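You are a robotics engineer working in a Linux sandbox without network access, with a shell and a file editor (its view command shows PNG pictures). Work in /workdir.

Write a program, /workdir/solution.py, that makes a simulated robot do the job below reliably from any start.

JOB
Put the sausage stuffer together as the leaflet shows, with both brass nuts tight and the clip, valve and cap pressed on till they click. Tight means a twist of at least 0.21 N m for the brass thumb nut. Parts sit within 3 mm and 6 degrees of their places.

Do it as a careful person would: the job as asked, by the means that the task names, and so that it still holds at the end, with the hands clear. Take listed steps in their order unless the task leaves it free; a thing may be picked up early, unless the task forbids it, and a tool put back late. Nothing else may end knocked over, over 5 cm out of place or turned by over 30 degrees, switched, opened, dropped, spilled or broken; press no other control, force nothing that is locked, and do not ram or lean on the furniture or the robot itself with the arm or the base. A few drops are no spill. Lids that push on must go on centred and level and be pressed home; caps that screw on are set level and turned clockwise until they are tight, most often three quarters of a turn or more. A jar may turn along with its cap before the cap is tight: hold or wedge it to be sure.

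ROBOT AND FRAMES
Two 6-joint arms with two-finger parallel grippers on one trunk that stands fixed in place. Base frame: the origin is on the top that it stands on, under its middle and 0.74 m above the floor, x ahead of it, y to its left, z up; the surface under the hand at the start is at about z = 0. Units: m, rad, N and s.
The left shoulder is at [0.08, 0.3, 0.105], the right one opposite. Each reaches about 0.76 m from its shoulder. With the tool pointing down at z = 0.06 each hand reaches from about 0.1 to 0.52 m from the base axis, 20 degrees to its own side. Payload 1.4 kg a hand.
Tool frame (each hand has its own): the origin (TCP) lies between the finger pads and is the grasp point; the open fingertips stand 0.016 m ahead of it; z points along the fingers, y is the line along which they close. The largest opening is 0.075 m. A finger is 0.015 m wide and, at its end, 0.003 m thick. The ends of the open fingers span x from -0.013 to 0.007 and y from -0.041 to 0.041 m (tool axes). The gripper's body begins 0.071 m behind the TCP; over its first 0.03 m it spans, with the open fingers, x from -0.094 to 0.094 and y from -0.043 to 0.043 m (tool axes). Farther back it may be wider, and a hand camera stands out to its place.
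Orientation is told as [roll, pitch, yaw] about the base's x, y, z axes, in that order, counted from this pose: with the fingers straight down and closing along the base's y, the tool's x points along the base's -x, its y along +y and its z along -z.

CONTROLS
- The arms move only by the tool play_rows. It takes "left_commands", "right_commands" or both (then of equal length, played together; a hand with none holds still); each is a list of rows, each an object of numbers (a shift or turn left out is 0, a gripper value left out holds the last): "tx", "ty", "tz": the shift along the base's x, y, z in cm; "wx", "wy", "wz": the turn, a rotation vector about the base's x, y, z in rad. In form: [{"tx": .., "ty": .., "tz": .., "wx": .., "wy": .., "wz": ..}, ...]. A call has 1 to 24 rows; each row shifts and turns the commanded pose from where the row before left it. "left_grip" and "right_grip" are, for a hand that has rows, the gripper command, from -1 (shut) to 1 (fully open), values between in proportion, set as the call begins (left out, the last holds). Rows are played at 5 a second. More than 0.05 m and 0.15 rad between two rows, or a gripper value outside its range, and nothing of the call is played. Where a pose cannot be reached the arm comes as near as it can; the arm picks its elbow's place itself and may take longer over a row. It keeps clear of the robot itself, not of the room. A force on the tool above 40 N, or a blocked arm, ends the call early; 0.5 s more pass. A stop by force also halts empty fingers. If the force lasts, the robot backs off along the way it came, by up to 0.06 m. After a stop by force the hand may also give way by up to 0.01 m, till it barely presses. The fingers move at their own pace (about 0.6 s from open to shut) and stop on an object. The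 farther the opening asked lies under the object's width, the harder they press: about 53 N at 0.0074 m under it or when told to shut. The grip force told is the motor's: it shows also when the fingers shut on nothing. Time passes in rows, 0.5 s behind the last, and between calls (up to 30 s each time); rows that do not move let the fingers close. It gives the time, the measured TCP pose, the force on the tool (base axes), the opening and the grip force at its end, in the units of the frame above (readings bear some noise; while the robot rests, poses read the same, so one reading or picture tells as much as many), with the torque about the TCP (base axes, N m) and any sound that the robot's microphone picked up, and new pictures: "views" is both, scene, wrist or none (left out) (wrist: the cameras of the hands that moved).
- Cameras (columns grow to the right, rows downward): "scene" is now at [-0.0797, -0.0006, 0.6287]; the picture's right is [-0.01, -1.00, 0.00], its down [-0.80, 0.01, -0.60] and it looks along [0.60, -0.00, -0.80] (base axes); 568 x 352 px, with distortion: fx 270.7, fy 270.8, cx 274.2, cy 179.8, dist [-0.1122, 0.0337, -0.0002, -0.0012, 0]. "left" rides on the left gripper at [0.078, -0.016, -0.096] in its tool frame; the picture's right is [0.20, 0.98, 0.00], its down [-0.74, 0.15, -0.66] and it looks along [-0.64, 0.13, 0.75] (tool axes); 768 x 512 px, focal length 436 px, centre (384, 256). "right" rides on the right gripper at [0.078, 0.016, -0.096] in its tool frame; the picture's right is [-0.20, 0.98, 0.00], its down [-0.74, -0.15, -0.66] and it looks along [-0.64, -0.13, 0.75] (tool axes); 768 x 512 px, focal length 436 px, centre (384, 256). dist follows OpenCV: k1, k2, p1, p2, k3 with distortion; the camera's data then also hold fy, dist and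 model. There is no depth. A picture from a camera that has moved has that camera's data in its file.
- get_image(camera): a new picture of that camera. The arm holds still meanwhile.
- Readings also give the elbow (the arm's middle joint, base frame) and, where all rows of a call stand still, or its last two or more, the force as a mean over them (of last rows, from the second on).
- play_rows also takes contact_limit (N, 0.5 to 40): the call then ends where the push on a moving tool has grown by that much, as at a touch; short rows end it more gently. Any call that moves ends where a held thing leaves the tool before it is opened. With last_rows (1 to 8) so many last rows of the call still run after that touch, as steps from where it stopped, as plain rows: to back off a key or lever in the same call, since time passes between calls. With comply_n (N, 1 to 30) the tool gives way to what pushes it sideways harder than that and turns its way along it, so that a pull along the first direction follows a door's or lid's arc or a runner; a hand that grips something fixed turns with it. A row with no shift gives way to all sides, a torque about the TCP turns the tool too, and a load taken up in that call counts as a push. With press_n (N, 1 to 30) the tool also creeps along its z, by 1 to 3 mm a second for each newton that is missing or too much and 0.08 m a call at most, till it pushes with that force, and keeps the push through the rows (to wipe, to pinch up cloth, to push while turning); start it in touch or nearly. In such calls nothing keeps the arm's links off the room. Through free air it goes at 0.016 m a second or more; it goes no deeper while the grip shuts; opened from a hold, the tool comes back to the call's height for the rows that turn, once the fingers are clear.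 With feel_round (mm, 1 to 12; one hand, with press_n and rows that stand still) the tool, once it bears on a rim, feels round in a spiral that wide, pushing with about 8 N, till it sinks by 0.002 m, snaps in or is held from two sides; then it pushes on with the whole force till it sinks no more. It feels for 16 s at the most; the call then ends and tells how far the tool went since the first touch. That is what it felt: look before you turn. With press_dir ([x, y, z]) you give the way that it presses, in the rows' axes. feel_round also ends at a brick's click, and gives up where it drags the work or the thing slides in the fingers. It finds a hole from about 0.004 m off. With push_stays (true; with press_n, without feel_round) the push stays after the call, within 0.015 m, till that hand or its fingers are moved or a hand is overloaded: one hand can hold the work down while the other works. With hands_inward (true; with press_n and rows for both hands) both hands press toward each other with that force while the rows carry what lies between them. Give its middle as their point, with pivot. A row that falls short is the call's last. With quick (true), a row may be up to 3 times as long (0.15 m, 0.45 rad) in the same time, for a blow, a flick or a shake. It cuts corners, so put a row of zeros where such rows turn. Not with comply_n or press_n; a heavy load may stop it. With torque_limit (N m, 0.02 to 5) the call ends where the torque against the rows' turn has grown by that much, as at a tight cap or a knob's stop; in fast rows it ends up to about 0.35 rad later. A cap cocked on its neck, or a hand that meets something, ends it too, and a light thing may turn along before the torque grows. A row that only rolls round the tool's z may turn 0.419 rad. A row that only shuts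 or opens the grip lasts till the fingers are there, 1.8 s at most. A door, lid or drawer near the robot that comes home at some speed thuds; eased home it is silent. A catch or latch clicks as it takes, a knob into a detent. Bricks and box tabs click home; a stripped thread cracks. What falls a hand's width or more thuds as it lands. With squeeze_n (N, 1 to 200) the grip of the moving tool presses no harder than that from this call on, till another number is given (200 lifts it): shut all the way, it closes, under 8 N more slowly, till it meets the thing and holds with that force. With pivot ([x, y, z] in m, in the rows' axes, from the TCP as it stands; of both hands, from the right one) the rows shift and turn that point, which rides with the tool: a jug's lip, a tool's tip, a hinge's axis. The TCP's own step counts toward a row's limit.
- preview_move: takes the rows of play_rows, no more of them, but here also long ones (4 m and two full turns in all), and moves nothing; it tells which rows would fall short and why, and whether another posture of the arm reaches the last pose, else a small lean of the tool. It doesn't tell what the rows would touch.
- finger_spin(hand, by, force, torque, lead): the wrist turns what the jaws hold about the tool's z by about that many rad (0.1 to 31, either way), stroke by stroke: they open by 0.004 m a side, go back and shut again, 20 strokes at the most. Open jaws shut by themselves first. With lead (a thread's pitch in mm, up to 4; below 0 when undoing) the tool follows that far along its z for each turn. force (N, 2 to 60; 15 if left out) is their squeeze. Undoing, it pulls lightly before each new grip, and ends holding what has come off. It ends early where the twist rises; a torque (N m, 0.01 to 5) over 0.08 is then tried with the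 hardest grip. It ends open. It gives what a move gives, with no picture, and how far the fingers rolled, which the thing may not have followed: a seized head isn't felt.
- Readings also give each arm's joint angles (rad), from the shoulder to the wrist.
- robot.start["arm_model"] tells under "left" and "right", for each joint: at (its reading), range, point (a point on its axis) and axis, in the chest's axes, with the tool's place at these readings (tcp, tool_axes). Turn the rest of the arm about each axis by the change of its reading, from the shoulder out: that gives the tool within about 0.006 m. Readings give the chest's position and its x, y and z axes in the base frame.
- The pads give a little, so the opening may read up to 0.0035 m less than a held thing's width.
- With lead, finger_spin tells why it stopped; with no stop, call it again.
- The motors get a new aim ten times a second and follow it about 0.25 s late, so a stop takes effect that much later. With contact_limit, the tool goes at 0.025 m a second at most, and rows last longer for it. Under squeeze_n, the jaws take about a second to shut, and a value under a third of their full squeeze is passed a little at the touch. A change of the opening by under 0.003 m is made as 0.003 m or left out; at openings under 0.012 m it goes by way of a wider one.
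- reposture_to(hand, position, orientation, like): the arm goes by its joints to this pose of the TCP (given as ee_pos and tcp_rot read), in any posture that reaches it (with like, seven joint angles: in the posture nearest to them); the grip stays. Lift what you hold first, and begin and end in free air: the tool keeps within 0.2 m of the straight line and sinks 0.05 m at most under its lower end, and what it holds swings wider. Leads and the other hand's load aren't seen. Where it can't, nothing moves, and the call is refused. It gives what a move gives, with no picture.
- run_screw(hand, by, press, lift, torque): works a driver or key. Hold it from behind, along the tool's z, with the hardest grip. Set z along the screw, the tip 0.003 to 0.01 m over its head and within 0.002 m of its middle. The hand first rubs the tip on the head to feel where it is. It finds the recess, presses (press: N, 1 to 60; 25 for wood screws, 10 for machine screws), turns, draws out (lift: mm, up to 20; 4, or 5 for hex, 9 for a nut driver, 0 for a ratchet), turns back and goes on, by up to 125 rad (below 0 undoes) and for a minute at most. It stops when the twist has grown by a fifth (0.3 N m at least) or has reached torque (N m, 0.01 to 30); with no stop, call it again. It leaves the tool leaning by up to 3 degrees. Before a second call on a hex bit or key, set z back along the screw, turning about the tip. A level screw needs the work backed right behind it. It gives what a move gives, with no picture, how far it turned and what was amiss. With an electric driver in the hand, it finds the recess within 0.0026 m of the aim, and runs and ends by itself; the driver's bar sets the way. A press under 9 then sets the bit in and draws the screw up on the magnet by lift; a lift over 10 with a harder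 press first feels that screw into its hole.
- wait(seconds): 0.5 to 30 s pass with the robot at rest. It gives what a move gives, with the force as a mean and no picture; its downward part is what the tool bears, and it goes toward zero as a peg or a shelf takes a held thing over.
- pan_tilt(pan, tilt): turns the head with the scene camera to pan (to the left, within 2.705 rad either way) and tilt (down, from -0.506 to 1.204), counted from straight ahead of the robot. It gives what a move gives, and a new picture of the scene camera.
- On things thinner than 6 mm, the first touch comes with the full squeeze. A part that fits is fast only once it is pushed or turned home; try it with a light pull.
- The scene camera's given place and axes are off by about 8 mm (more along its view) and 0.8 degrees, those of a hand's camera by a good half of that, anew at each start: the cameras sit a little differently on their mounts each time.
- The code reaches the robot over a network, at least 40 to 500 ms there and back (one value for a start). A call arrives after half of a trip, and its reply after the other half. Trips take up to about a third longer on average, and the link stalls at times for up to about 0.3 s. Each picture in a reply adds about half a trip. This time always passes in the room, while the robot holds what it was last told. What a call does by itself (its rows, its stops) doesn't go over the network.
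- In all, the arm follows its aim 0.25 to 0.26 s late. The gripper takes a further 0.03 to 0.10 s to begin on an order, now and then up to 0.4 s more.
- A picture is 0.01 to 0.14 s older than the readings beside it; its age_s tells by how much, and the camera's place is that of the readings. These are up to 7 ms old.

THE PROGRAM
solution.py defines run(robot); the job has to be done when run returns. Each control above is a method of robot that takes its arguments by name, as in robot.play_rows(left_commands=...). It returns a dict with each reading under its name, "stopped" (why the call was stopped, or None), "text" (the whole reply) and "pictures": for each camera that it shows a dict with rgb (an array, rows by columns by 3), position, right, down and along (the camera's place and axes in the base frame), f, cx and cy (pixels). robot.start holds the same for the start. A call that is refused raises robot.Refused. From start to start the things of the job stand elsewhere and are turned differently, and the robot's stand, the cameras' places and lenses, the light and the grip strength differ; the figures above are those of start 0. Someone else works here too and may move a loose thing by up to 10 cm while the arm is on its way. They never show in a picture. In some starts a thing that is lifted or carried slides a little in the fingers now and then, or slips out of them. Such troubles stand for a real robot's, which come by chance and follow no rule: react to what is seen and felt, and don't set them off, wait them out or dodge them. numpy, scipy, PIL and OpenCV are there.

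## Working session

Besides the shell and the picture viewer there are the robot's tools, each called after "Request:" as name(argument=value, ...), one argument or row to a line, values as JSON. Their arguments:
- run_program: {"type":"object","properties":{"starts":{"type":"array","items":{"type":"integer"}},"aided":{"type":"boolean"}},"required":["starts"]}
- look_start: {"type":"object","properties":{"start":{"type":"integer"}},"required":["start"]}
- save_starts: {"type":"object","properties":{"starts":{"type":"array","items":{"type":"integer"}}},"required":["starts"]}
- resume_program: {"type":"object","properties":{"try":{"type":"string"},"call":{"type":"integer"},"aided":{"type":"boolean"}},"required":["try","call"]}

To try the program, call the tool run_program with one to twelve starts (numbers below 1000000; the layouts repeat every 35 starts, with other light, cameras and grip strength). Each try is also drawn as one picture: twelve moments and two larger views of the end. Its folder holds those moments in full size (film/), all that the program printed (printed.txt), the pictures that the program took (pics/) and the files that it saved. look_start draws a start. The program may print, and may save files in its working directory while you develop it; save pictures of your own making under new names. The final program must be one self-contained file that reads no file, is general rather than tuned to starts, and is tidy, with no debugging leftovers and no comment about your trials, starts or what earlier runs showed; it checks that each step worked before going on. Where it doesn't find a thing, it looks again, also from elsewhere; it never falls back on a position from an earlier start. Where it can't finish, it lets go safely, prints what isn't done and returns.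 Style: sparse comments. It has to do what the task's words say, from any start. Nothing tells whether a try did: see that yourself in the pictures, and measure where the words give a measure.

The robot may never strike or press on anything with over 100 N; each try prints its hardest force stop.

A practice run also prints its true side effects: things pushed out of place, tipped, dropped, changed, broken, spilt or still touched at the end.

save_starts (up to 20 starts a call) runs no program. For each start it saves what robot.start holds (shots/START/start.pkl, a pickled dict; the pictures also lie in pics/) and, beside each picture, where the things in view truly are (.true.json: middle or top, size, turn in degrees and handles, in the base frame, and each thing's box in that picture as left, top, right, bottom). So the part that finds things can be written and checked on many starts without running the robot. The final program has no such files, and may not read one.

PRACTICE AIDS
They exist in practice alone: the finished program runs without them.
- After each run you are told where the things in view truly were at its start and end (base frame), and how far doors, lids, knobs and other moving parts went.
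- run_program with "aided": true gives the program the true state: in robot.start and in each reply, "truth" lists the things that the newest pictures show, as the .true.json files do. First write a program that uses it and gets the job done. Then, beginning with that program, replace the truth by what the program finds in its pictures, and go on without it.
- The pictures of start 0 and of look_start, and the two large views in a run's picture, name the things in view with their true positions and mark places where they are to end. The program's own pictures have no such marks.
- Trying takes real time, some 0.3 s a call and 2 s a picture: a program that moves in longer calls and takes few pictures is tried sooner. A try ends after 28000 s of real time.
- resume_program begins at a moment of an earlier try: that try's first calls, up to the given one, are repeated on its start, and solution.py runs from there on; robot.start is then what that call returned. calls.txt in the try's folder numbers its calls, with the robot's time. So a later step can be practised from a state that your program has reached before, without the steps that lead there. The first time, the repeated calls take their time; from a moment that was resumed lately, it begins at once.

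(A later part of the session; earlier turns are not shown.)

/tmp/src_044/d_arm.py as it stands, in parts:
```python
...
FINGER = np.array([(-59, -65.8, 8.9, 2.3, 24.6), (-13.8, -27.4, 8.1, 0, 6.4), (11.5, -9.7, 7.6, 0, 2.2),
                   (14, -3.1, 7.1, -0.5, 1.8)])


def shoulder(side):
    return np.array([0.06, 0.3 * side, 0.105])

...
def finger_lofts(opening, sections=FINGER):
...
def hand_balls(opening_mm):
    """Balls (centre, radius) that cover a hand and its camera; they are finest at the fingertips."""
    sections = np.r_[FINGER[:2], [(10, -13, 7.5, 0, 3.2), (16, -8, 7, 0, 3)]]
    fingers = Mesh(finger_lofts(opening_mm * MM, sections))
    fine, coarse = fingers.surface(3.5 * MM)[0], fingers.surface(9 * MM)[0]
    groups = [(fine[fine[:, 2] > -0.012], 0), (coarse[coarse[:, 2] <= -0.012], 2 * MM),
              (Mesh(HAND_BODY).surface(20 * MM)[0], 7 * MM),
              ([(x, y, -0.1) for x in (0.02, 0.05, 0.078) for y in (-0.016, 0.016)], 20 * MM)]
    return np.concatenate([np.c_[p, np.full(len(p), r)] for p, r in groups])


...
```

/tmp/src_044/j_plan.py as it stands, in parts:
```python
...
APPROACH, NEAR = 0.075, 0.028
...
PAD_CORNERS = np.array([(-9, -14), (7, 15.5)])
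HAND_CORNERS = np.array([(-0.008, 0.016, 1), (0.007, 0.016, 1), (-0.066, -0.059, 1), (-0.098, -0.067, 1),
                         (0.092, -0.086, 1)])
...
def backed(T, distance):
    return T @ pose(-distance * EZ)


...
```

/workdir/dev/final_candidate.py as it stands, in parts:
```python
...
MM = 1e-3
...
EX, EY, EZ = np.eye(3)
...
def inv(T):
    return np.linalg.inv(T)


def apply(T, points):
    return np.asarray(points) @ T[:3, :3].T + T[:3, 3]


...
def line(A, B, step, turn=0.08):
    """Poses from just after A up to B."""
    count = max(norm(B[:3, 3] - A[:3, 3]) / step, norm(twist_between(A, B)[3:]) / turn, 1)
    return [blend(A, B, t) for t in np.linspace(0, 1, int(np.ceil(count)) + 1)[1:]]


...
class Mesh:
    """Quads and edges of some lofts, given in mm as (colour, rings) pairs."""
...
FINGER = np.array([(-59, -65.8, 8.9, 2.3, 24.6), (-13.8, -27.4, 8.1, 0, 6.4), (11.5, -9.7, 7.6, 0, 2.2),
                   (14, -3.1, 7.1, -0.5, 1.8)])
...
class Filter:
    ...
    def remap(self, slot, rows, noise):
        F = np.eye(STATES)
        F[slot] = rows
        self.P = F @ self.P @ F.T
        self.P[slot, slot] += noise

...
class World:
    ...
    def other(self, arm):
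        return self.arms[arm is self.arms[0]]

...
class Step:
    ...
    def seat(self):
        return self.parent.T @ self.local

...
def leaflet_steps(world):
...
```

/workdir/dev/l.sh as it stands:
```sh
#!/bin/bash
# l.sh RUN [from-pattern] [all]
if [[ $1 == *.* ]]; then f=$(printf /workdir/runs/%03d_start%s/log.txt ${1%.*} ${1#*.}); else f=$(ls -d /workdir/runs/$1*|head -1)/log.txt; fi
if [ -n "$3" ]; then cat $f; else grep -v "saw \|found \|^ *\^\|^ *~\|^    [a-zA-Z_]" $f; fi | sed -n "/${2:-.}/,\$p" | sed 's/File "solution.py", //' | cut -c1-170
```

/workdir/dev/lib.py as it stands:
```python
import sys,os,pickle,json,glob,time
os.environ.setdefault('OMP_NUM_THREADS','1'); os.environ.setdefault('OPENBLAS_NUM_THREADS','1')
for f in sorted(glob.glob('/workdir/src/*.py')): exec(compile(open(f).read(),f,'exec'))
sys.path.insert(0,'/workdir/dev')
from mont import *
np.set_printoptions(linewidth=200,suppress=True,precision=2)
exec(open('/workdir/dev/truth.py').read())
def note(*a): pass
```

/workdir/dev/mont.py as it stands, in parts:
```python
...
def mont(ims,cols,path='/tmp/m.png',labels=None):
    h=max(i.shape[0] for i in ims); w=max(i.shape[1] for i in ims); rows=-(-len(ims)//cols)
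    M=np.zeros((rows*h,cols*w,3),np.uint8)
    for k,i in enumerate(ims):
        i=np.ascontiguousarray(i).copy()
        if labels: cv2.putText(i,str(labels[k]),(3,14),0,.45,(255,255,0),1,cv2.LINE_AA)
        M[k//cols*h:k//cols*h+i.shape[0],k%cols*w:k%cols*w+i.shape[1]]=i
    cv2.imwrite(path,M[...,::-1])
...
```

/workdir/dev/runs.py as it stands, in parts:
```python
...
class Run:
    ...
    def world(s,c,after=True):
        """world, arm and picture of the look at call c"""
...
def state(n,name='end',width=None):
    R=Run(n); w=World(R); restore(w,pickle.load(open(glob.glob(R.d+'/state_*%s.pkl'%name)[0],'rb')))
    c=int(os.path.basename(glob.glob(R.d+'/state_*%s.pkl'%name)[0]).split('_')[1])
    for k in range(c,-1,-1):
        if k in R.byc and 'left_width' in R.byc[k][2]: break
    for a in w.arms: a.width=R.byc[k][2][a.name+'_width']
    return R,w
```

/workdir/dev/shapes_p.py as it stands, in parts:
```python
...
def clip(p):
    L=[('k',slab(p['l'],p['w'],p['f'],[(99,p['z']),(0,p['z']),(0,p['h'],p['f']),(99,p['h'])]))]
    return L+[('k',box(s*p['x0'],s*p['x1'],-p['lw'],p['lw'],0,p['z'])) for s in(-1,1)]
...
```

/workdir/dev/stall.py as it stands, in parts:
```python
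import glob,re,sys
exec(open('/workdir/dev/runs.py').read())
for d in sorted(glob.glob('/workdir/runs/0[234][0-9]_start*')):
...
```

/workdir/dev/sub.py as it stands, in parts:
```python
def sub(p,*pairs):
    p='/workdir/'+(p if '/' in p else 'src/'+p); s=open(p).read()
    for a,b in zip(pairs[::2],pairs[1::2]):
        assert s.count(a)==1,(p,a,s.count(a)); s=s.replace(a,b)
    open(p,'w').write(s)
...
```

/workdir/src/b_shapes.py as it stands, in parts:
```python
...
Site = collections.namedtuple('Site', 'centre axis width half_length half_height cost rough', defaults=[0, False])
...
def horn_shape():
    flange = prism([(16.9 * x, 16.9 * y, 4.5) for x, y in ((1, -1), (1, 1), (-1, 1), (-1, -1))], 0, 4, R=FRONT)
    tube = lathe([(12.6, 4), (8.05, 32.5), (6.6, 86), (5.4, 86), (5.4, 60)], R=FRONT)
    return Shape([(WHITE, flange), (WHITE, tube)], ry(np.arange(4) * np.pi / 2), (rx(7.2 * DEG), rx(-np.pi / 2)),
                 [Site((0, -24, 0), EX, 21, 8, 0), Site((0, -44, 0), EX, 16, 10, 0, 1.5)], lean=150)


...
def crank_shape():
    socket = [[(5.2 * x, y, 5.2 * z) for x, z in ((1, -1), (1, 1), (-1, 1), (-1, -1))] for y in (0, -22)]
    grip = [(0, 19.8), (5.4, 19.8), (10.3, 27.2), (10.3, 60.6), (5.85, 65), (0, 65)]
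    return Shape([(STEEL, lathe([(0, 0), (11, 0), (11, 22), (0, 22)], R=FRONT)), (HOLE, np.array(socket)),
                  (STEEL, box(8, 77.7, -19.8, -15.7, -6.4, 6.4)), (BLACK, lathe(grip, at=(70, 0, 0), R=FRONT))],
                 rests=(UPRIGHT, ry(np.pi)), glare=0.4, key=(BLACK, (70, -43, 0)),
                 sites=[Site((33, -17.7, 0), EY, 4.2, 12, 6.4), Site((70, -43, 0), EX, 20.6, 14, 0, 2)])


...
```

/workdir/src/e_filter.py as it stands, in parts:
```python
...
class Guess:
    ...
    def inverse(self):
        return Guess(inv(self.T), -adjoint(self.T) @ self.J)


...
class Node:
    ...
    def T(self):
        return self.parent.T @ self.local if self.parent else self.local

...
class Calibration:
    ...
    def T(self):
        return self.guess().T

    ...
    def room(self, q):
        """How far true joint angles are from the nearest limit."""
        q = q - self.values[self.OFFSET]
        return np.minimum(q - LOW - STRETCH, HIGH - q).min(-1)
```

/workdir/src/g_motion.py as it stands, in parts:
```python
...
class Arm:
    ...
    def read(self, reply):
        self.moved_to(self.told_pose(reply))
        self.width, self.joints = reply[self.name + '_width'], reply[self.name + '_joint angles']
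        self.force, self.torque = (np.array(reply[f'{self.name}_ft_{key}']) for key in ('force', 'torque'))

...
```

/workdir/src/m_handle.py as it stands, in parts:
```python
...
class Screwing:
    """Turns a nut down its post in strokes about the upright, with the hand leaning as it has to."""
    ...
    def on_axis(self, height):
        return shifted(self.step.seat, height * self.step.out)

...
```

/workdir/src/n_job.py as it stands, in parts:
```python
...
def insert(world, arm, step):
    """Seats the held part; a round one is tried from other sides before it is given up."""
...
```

View /tmp/m.png

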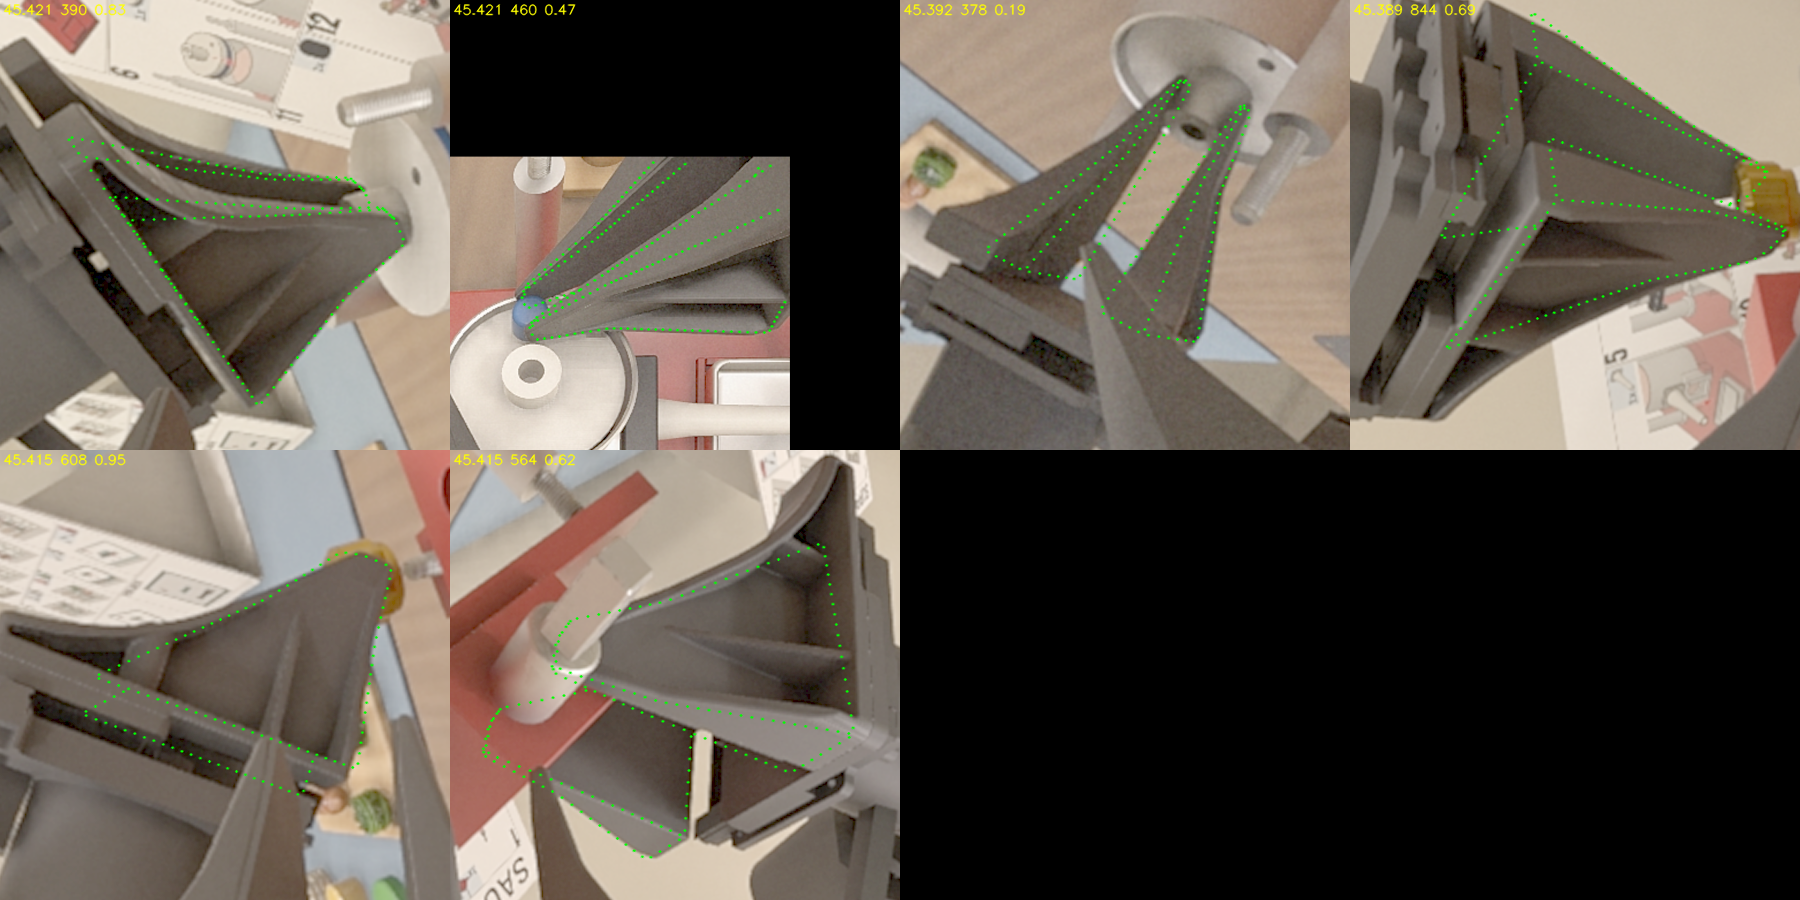

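```bash
cd /workdir && cat > /tmp/b.py <<'EOF'
exec(open('/workdir/dev/runs.py').read())
ims=[];lab=[]
for run,c in (('45.415',608),('45.415',564),('45.421',390),('45.389',844)):
    R=Run(run); w,arm,pic=R.world(c); o=w.other(arm); M=inv(arm.camera.T)@o.T
    near=np.sign(inv(M)[1,3])
    for s in (near,-near):
        xs=np.arange(-110,30,0.33); zs=np.arange(-85,25,0.33)
        X,Z=np.meshgrid(xs,zs); Y=s*(o.width*500+3+0*X)
        p=apply(M,np.stack([X,Y,Z],-1)*MM); uv=(p[...,:2]/p[...,2:]*pic.f+np.array(pic.size)/2).astype(np.float32)
        im=np.clip(cv2.remap(np.ascontiguousarray(pic.rgb).astype(np.float32),uv[...,0],uv[...,1],cv2.INTER_LINEAR),0,None)
        im=(255*(im/im.max())**0.6).astype(np.uint8).copy()
        for x in range(-100,30,20): cv2.line(im,(int((x+110)/.33),0),(int((x+110)/.33),400),(255,255,0),1); cv2.putText(im,str(x),(int((x+110)/.33),330),0,.4,(255,0,0))
        for z in range(-80,25,20): cv2.line(im,(0,int((z+85)/.33)),(500,int((z+85)/.33)),(255,255,0),1); cv2.putText(im,str(z),(0,int((z+85)/.33)),0,.4,(255,0,0))
        for a,b in zip(FINGER,FINGER[1:]): cv2.line(im,(int((a[1]+110)/.33),int((a[0]+85)/.33)),(int((b[1]+110)/.33),int((b[0]+85)/.33)),(0,255,0),1)
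        ims.append(im); lab.append('%s %s y%+d %s'%(run,o.name,s,'near' if s==near else 'far'))
mont(ims,4,labels=lab)
EOF
python3 /tmp/b.py && echo ok
```

```text
ok
```

View /tmp/m.png

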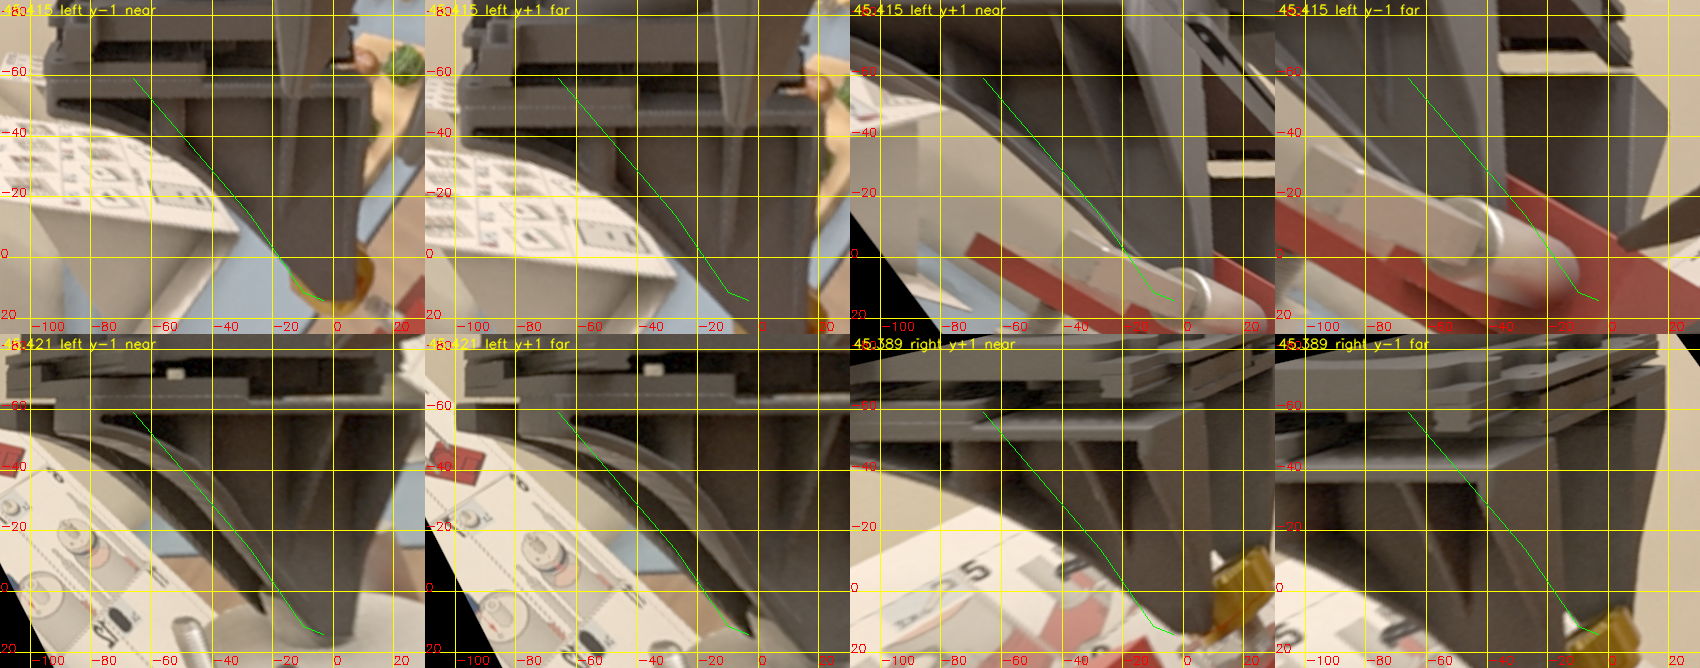

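```bash
cd /workdir && cat > /tmp/e.py <<'EOF'
import sys; sys.path.insert(0,'dev')
from sub import *
sub('d_arm.py',"""    sections = np.r_[FINGER[:2], [(10, -13, 7.5, 0, 3.2), (16, -8, 7, 0, 3)]]
    fingers = Mesh(finger_lofts(opening_mm * MM, sections))
""","""    fingers = Mesh(finger_lofts(opening_mm * MM, FINGER_BULK))
""","""                   (14, -3.1, 7.1, -0.5, 1.8)])
""","""                   (14, -3.1, 7.1, -0.5, 1.8)])
FINGER_BULK = np.array([(-59, -94, 8.9, 2.3, 24.6), (-50, -94, 8.7, 1.8, 21), (-44, -71, 8.6, 1.5, 18.6),
                        (-34, -51, 8.4, 1, 14.5), (-13.8, -28, 8.1, 0, 6.4), (10, -13, 7.5, 0, 3.2),
                        (16, -8, 7, 0, 3)])
""")
sub('b_shapes.py',", lean=150)",")",
"""sites=[Site((33, -17.7, 0), EY, 4.2, 12, 6.4), Site((70, -43, 0), EX, 20.6, 14, 0, 2)])""",
"""sites=[Site((33, -17.7, 0), EY, 4.2, 12, 6.4), Site((70, -43, 0), EX, 20.6, 14, 0, 2),
                        Site((70, -40.3, 0), EY, 49.3, 4, 4, 4.5)])""")
sub('j_plan.py',"""(-0.066, -0.059, 1), (-0.098, -0.067, 1),""","""(-0.096, -0.048, 1), (-0.098, -0.067, 1),""")
EOF
python3 /tmp/e.py; cat > /tmp/a.py <<'EOF'
exec(open('/workdir/dev/runs.py').read())
R,w=state('45.391','end')
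steps=leaflet_steps(w); st=steps[8]; 
nuts=[b for b in w.bodies if b.kind=='nut']
print([b.T[:3,3] for b in nuts], st.height, st.seat[:3,3])
s=Screwing(w,st); arm=s.arm
print(arm.name,len(s.tools),s.tools[0,2,2])
for d in (0,0.02,0.04,0.055,APPROACH):
    print(d,arm.calibration.room(inverse(arm.side,backed(s.on_axis(st.height)@s.tools,d))))
print(inverse(arm.side,backed(s.on_axis(st.height)@s.tools,0))[::3])
EOF
python3 /tmp/a.py; grep -n "def room" -A8 src/e_filter.py
```

```text
[array([0.41, 0.24, 0.15]), array([0.43, 0.1 , 0.16])] 0.008517609207013334 [0.43 0.1  0.15]
left 16 -0.8660254037844387
0 [0.16 0.25 0.33 0.4  0.46 0.5  0.53 0.54 0.55 0.54 0.52 0.48 0.44 0.37 0.3  0.21]
0.02 [0.06 0.16 0.25 0.33 0.38 0.43 0.46 0.48 0.48 0.47 0.45 0.41 0.36 0.3  0.22 0.12]
0.04 [-0.05  0.07  0.17  0.25  0.31  0.36  0.39  0.41  0.41  0.4   0.38  0.34  0.29  0.22  0.13  0.03]
0.055 [-0.14 -0.01  0.1   0.18  0.25  0.3   0.34  0.36  0.36  0.35  0.32  0.28  0.22  0.15  0.06 -0.06]
0.075 [-0.37 -0.13 -0.01  0.09  0.17  0.22  0.26  0.28  0.29  0.28  0.25  0.2   0.14  0.05 -0.05 -0.2 ]
[[ 0.6   0.46  1.02  1.42  2.04  1.07]
 [ 0.57  0.33  1.22  1.18  1.9   0.63]
 [ 0.53  0.26  1.33  1.05  1.7   0.23]
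 [ 0.48  0.26  1.33  1.04  1.48 -0.15]
 [ 0.43  0.31  1.25  1.14  1.27 -0.55]
 [ 0.4   0.43  1.07  1.36  1.12 -0.98]]
156:    def room(self, q):
157-        """How far true joint angles are from the nearest limit."""
158-        q = q - self.values[self.OFFSET]
159-        return np.minimum(q - LOW - STRETCH, HIGH - q).min(-1)
```

```bash
cd /workdir && for r in 45.421 45.395; do echo == $r; dev/l.sh $r "= piston" all | grep -i "vent\|=====\|look piston\| piston \[" | cut -c1-100 | awk '{ if ($3=="vent"||$3=="VENT") printf "%s:%s ", $1,$4; else print "\n"$0}' | grep -v '^$' | cut -c1-400 | head -60; done; ls runs/045_start421; cat runs/045_start421/printed.txt | tail -5
```

```text
== 45.421
#353 584s ===== piston
#365 602s pick piston [-0.1 0.3 0.0 | 0.1 -0.0 0.4] opening 29.00
#367 605s pick piston [0.3 0.1 -0.1 | 0.3 -0.1 0.7] opening 29.00
#386 632s look piston [-1.2 -0.3 50.3 | -0.2 0.3 -0.1]
#390 636s look piston [0.1 0.4 27.2 | 0.0 0.0 0.7]
#393 639s look piston [-0.5 0.1 23.5 | -0.1 0.3 0.2]
#396 642s look piston [0.1 -0.1 15.1 | 0.0 0.1 -0.1]
#399 645s look piston [0.1 0.3 0.7 | 0.0 -0.1 -0.4]
#404 650s look piston [-0.0 0.3 0.4 | -0.4 -0.0 -0.2]
#408 656s look piston [-0.1 0.2 0.1 | -0.4 -0.2 -0.5]
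#408 656s ===== valve
#483 766s piston [-0.4 0.4 -0.0 | -0.3 -0.0 2.9]
#483 766s ===== piston
#484 766s ===== yoke
#567 880s ===== first nut
#711 1214s ===== second nut
#904 1607s ===== rod
#954 1680s ===== cap
#1008 1749s ===== crank
== 45.395
#356 621s ===== piston
#367 639s pick piston [0.0 0.0 -0.0 | -0.1 -0.0 -0.1] opening 29.00
#369 642s pick piston [0.0 0.0 -0.0 | -0.3 -0.1 -0.3] opening 29.00
#388 671s look piston [-2.0 -0.4 52.8 | -0.1 0.2 0.2]
#392 675s look piston [0.3 0.6 27.1 | -0.2 0.1 -1.1]
#395 677s look piston [-0.8 -2.1 21.3 | -0.7 0.0 0.9]
#398 680s look piston [0.7 -0.0 16.3 | 0.3 -0.4 -0.1]
#401 683s look piston [-0.5 -0.5 0.2 | -0.0 -0.2 0.1]
#407 689s look piston [-0.3 0.2 0.1 | -0.1 -0.3 -0.3]
#411 694s look piston [-0.2 0.1 0.1 | -0.0 -0.1 -0.1]
#411 694s ===== valve
#537 922s piston [-0.5 0.0 -0.2 | -0.2 -0.1 2.5]
#537 922s ===== piston
#538 922s ===== yoke
#608 1019s ===== first nut
#746 1342s ===== second nut
#898 1690s ===== rod
#962 1781s ===== cap
#1017 1850s ===== crank
calls.txt
film
film.png
log.pkl
log.txt
looks.pkl
pics
printed.txt
solution.py
state_0111_drip_pan.pkl
state_0163_barrel.pkl
state_0219_horn.pkl
state_0290_clip.pkl
state_0353_piston.pkl
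state_0408_valve.pkl
state_0483_piston.pkl
state_0484_yoke.pkl
state_0567_first_nut.pkl
state_0711_second_nut.pkl
state_0904_rod.pkl
state_0954_cap.pkl
state_1008_crank.pkl
state_1066_end.pkl
survey 232s 14 views
calls 1066 robot 1844s real 3733s cpu 333s MB 561
```

```bash
cd /workdir && cat dev/hooks.py | head -90; grep -n "def vent_turn" -A32 src/f_vision.py
```

```text
# ================================================================ dev hooks
import pickle, resource, time, traceback, base64, zlib, io
np.set_printoptions(linewidth=220, suppress=True, precision=2)
DEV = dict(calls=0, log=[], looks=[], out=None, time=0, world=None)


def note(*items):
    if DEV.get('held') is not None:
        return DEV['held'].append(items)
    text = []
    if items[0] == 'rivals' and not items[2]:
        return
    if items[0] == 'candidate':
        items = ('      cand', items[1].kind, items[2], 'shown', items[3], 'apart', items[4], apply(items[5].camera.T @ items[2].T, items[1].shape.mesh.centre) / MM)
    for x in items:
        if isinstance(x, np.ndarray) and x.shape == (6,):
            x = '[%.1f %.1f %.1f | %.1f %.1f %.1f]' % (*x[:3] / MM, *x[3:] / DEG)
        elif isinstance(x, (float, np.floating)):
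            x = '%.2f' % x
        text.append(str(x))
    if DEV['out']:
        DEV['out'].write('#%d %.0fs %s\n' % (DEV['calls'], DEV['time'], ' '.join(text)))
        DEV['out'].flush()


class Recorder:
    def __init__(self, robot):
        self.robot, self.start, self.Refused = robot, robot.start, robot.Refused
        if CONFIG.get('state'):
            self.start = dict(robot.start, pictures={c: robot.get_image(camera=c)['pictures'][c] for c in ('left', 'right', 'scene')})
        self.keep('start', {}, self.start)

    def keep(self, name, kw, reply):
        slim = dict(reply)
        slim['pictures'] = {k: {a: b for a, b in v.items() if a != 'rgb'} for k, v in reply.get('pictures', {}).items()}
        DEV['log'].append((DEV['calls'], name, kw, slim))
        things = reply.get('truth') or []
        for t in things['things'] if isinstance(things, dict) else things:
            DEV.setdefault('truth', {})[t['name'], t['centre'][0] > 0 and 'nut' in t['name'] and tuple(np.round(t['centre'], 2))] = t
        DEV['time'], DEV['reply'] = reply.get('time_s', DEV['time']), reply

    def __getattr__(self, name):
        def call(**kw):
            reply = getattr(self.robot, name)(**kw)
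            DEV['calls'] += 1
            self.keep(name, kw, reply)
            odd = [t for t in reply["text"].splitlines() if not t.startswith(("stops so far", 'left_', 'right_', 'left joi', 'right joi', 'time_s', 'chest', 'head', 'every row', 'stops so far'))]
            if odd and name != 'get_image':
                note('   reply:', re.sub('; the commanded pose now[^/]*', '', ' / '.join(odd))[:300])
            return reply
        return call


def snapshot(world):
    state = dict(P=world.belief.P, calls=DEV['calls'], relief=world.relief, head=world.head.local, arms=[], bodies=[],
                 grids=(world.unseen.astype(np.float16), world.clutter.astype(np.float16), world.paper), locked=[b.locked for b in world.bodies], more=[(b.rivals, b.sights[:1] + b.sights[1:][-30:], b.ghosts, b.origin) for b in world.bodies])
    owners = [a.calibration for a in world.arms] + world.bodies
    for a in world.arms:
        state['arms'].append((a.calibration.values, a.calibration.q, a.calibration.slack, a.camera.local, a.aim, a.bias,
                              a.camera.table_tone, a.doubt, world.bodies.index(a.held) if a.held else None,
                              getattr(a, 'grasped', None)))
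    for b in world.bodies:
        state['bodies'].append((b.local, owners.index(b.parent) if b.parent else None, b.known, b.fitted))
    return pickle.loads(pickle.dumps(state))


def checkpoint(world, name):
    pickle.dump(snapshot(world), open('state_%04d_%s.pkl' % (DEV['calls'], name.replace(' ', '_')), 'wb'))


_look = World.look
world_relief = lambda w: w.relief


def _logged_look(self, arm, *focus):
    before = snapshot(self)
    found = _look(self, arm, *focus)
    before['P'], before['relief'], before['grids'] = before['P'].astype(np.float32), world_relief(self), None
    DEV['looks'].append((DEV['calls'], arm.name, [self.bodies.index(b) for b in focus], before,
                         dict(snapshot(self), P=None, grids=None, relief=before['relief']), [a.width for a in self.arms]))
    return found


World.look = _logged_look


def restore(world, state):
    owners = [a.calibration for a in world.arms] + world.bodies
334:def vent_turn(picture, T, blockers, plugged):
335-    """The turn that takes the piston's vent to the dark spot that shows, or to a valve that is plainly elsewhere."""
336-    angles = wrap(np.arange(360) * DEG)
337-    spots = rz(angles) @ (VENT + 9 * plugged * EZ) * MM
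338-    core, halo = (apply(T, spots[:, None] + radius * MM * ALL_ROUND[::2, 0]) for radius in (1.5, 5))
339-    if plugged:
340-        marks = picture.material_at(BLUE, halo).mean(1) - 0.5
341-    else:
342-        marks = picture.tone_at(halo).min(1) - picture.tone_at(core).mean(1)
343-    marks *= picture.contains(picture.project(halo)).all(1) & ~hidden(apply(T, spots), blockers)
344-    if marks.max() < 0.12 or plugged and marks[0] > -0.3:
345-        return None
346-    offsets = wrap(angles - angles[marks.argmax()])
347-    weights = np.maximum(marks - marks.max() / 2, 0) * (abs(offsets) < 20 * DEG)
348-    return angles[marks.argmax()] + offsets @ weights / weights.sum()
349-
350-
351-def rib_marks(picture, points):
352-    """Along rows of points that lie RIB_STEP apart: from 1 where ribs like the rod's show to -1 where none do."""
353-    tone = picture.tone_at(points)
354-    ripple = tone - cv2.blur(tone, (7, 1))
355-    before, after = np.roll(ripple, 3, 1), np.roll(ripple, -3, 1)
356-    alike, power = (cv2.blur(v, (7, 1)) for v in (before * after, (before ** 2 + after ** 2) / 2))
357-    return np.clip(4 * alike / (power + 0.025 ** 2) - 1.2, -1, 1) * picture.contains(picture.project(points))
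358-
359-
360-def rod_slip(picture, T, pivot, hinge, blockers):
361-    """How the ribs show a rod to have swung about a hinge and, from close by, to have slid; None if it has not."""
362-    heights, close = np.arange(-0.02, 0.16, RIB_STEP), norm(apply(T, pivot)) < 0.16
363-    angles, offsets = np.meshgrid(np.arange(-44, 45, 2), np.arange(-9, 10, 3), indexing='ij')
364-    swings = np.array([pose(pivot + offset * MM * np.cross(hinge, EZ), rot(angle * DEG * hinge)) @ pose(-pivot)
365-                       for angle, offset in zip(angles.flat, offsets.flat)])
366-    feet, axes = (T @ swings)[:, None, :3, 3], (T @ swings)[:, None, :3, 2]
```

```bash
cd /workdir && cat > /tmp/a.py <<'EOF'
exec(open('/workdir/dev/runs.py').read())
for run in ('45.421','45.395','45.415','45.389','45.390','45.392','45.394'):
    out=[]
    for n in ('valve','yoke','first_nut','rod','cap','crank','end'):
        R,w=state(run,n); p=inv(w['frame'].T)@w['piston'].T; v=(inv(w['frame'].T)@w['valve'].T)[:3,3]
        out.append('%s %.1f/%.1f'%(n,np.degrees(np.arctan2(p[1,0],p[0,0])),np.degrees(np.arctan2(v[1],v[0]))))
    print(run,*out)
EOF
python3 /tmp/a.py;  dev/l.sh 45.421 "= valve" all | sed -n '/#46[0-9]/,/#490/p' | grep -i "valve\|piston\|vent" | head -40
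```

```text
45.421 valve 0.5/-36.2 yoke 4.1/2.5 first_nut 4.2/2.6 rod 4.8/3.0 cap 4.8/3.0 crank 4.8/3.0 end 4.8/3.0
45.395 valve 0.5/-10.5 yoke 3.7/5.1 first_nut 3.9/5.4 rod 3.9/5.3 cap 3.9/5.3 crank 3.9/5.3 end 4.3/5.5
45.415 valve -2.4/-8.7 yoke -1.9/0.7 first_nut -1.9/0.5 rod -1.5/0.8 cap -1.5/0.8 crank -1.5/0.8 end -1.4/0.5
45.389 valve -0.2/-82.0 yoke -0.7/-4.2 first_nut -0.9/-4.9 rod 0.2/-4.1 cap 0.2/-4.1 crank 0.2/-4.1 end 0.5/-3.7
45.390 valve 1.1/5.2 yoke -0.3/2.3 first_nut -0.5/2.0 rod -0.5/1.9 cap -0.5/1.8 crank -0.5/1.8 end -0.4/1.7
45.392 valve 0.7/19.7 yoke 1.3/1.6 first_nut 1.3/1.9 rod 2.0/2.1 cap 2.0/2.2 crank 2.0/2.2 end 2.1/2.0
45.394 valve -1.8/-28.3 yoke -1.2/1.5 first_nut -1.2/1.3 rod -1.3/1.5 cap -1.3/1.5 crank -1.3/1.5 end -1.2/1.5
#460 734s       saw piston sup 0.84 col 0.95 len 514 sur 0.5  [-0.1 0.0 -0.0 | 0.0 0.0 0.0]
#460 734s       saw valve sup 0.85 col 0.85 len 71 sur 0.2  [0.0 0.2 -0.0 | -0.1 0.1 -0.0]
#460 734s look valve [-0.0 1.5 3.8 | 1.1 0.5 -0.0]
#468 743s       saw piston sup 0.80 col 0.95 len 473 sur 10.0  [-0.0 0.8 -0.0 | -0.0 0.0 -0.0]
#468 743s       saw valve sup 0.92 col 0.87 len 58 sur 0.8  [0.0 0.5 -0.1 | -0.1 0.1 -0.0]
#468 743s look valve [-0.2 2.2 0.2 | 2.4 1.0 -0.0]
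#471 749s       MISSED valve sup 0.00 col 0.00 len 0 sur 0.0  
#472 749s       saw piston sup 0.84 col 0.96 len 576 sur 4.3  [-0.2 -0.5 -0.0 | -0.0 -0.0 0.1]
#472 749s       saw valve sup 0.80 col 0.95 len 100 sur 0.5  [-0.4 -1.1 0.0 | -0.2 0.0 2.7]
#472 749s look valve [0.1 0.0 0.0 | 0.2 0.0 -0.0]
#483 766s       saw piston sup 0.81 col 0.90 len 539 sur 0.8  [-0.1 -0.0 0.1 | 0.0 -0.0 0.0]
#483 766s       saw valve sup 0.64 col 0.94 len 143 sur 1.5  [-0.2 -0.1 -0.1 | -0.2 -0.2 0.4]
#483 766s piston [-0.4 0.4 -0.0 | -0.3 -0.0 2.9]
#483 766s ===== piston
#607 941s       MISSED piston sup 0.18 col 0.24 len 427 sur 1.3  
#767 1291s       MISSED piston sup 0.24 col 0.30 len 452 sur 0.3  
#770 1295s       MISSED piston sup 0.21 col 0.32 len 431 sur 0.5  
#773 1300s       MISSED piston sup 0.25 col 0.40 len 463 sur 0.3  
#773 1300s       MISSED valve sup 0.28 col 0.66 len 125 sur 0.4  
```

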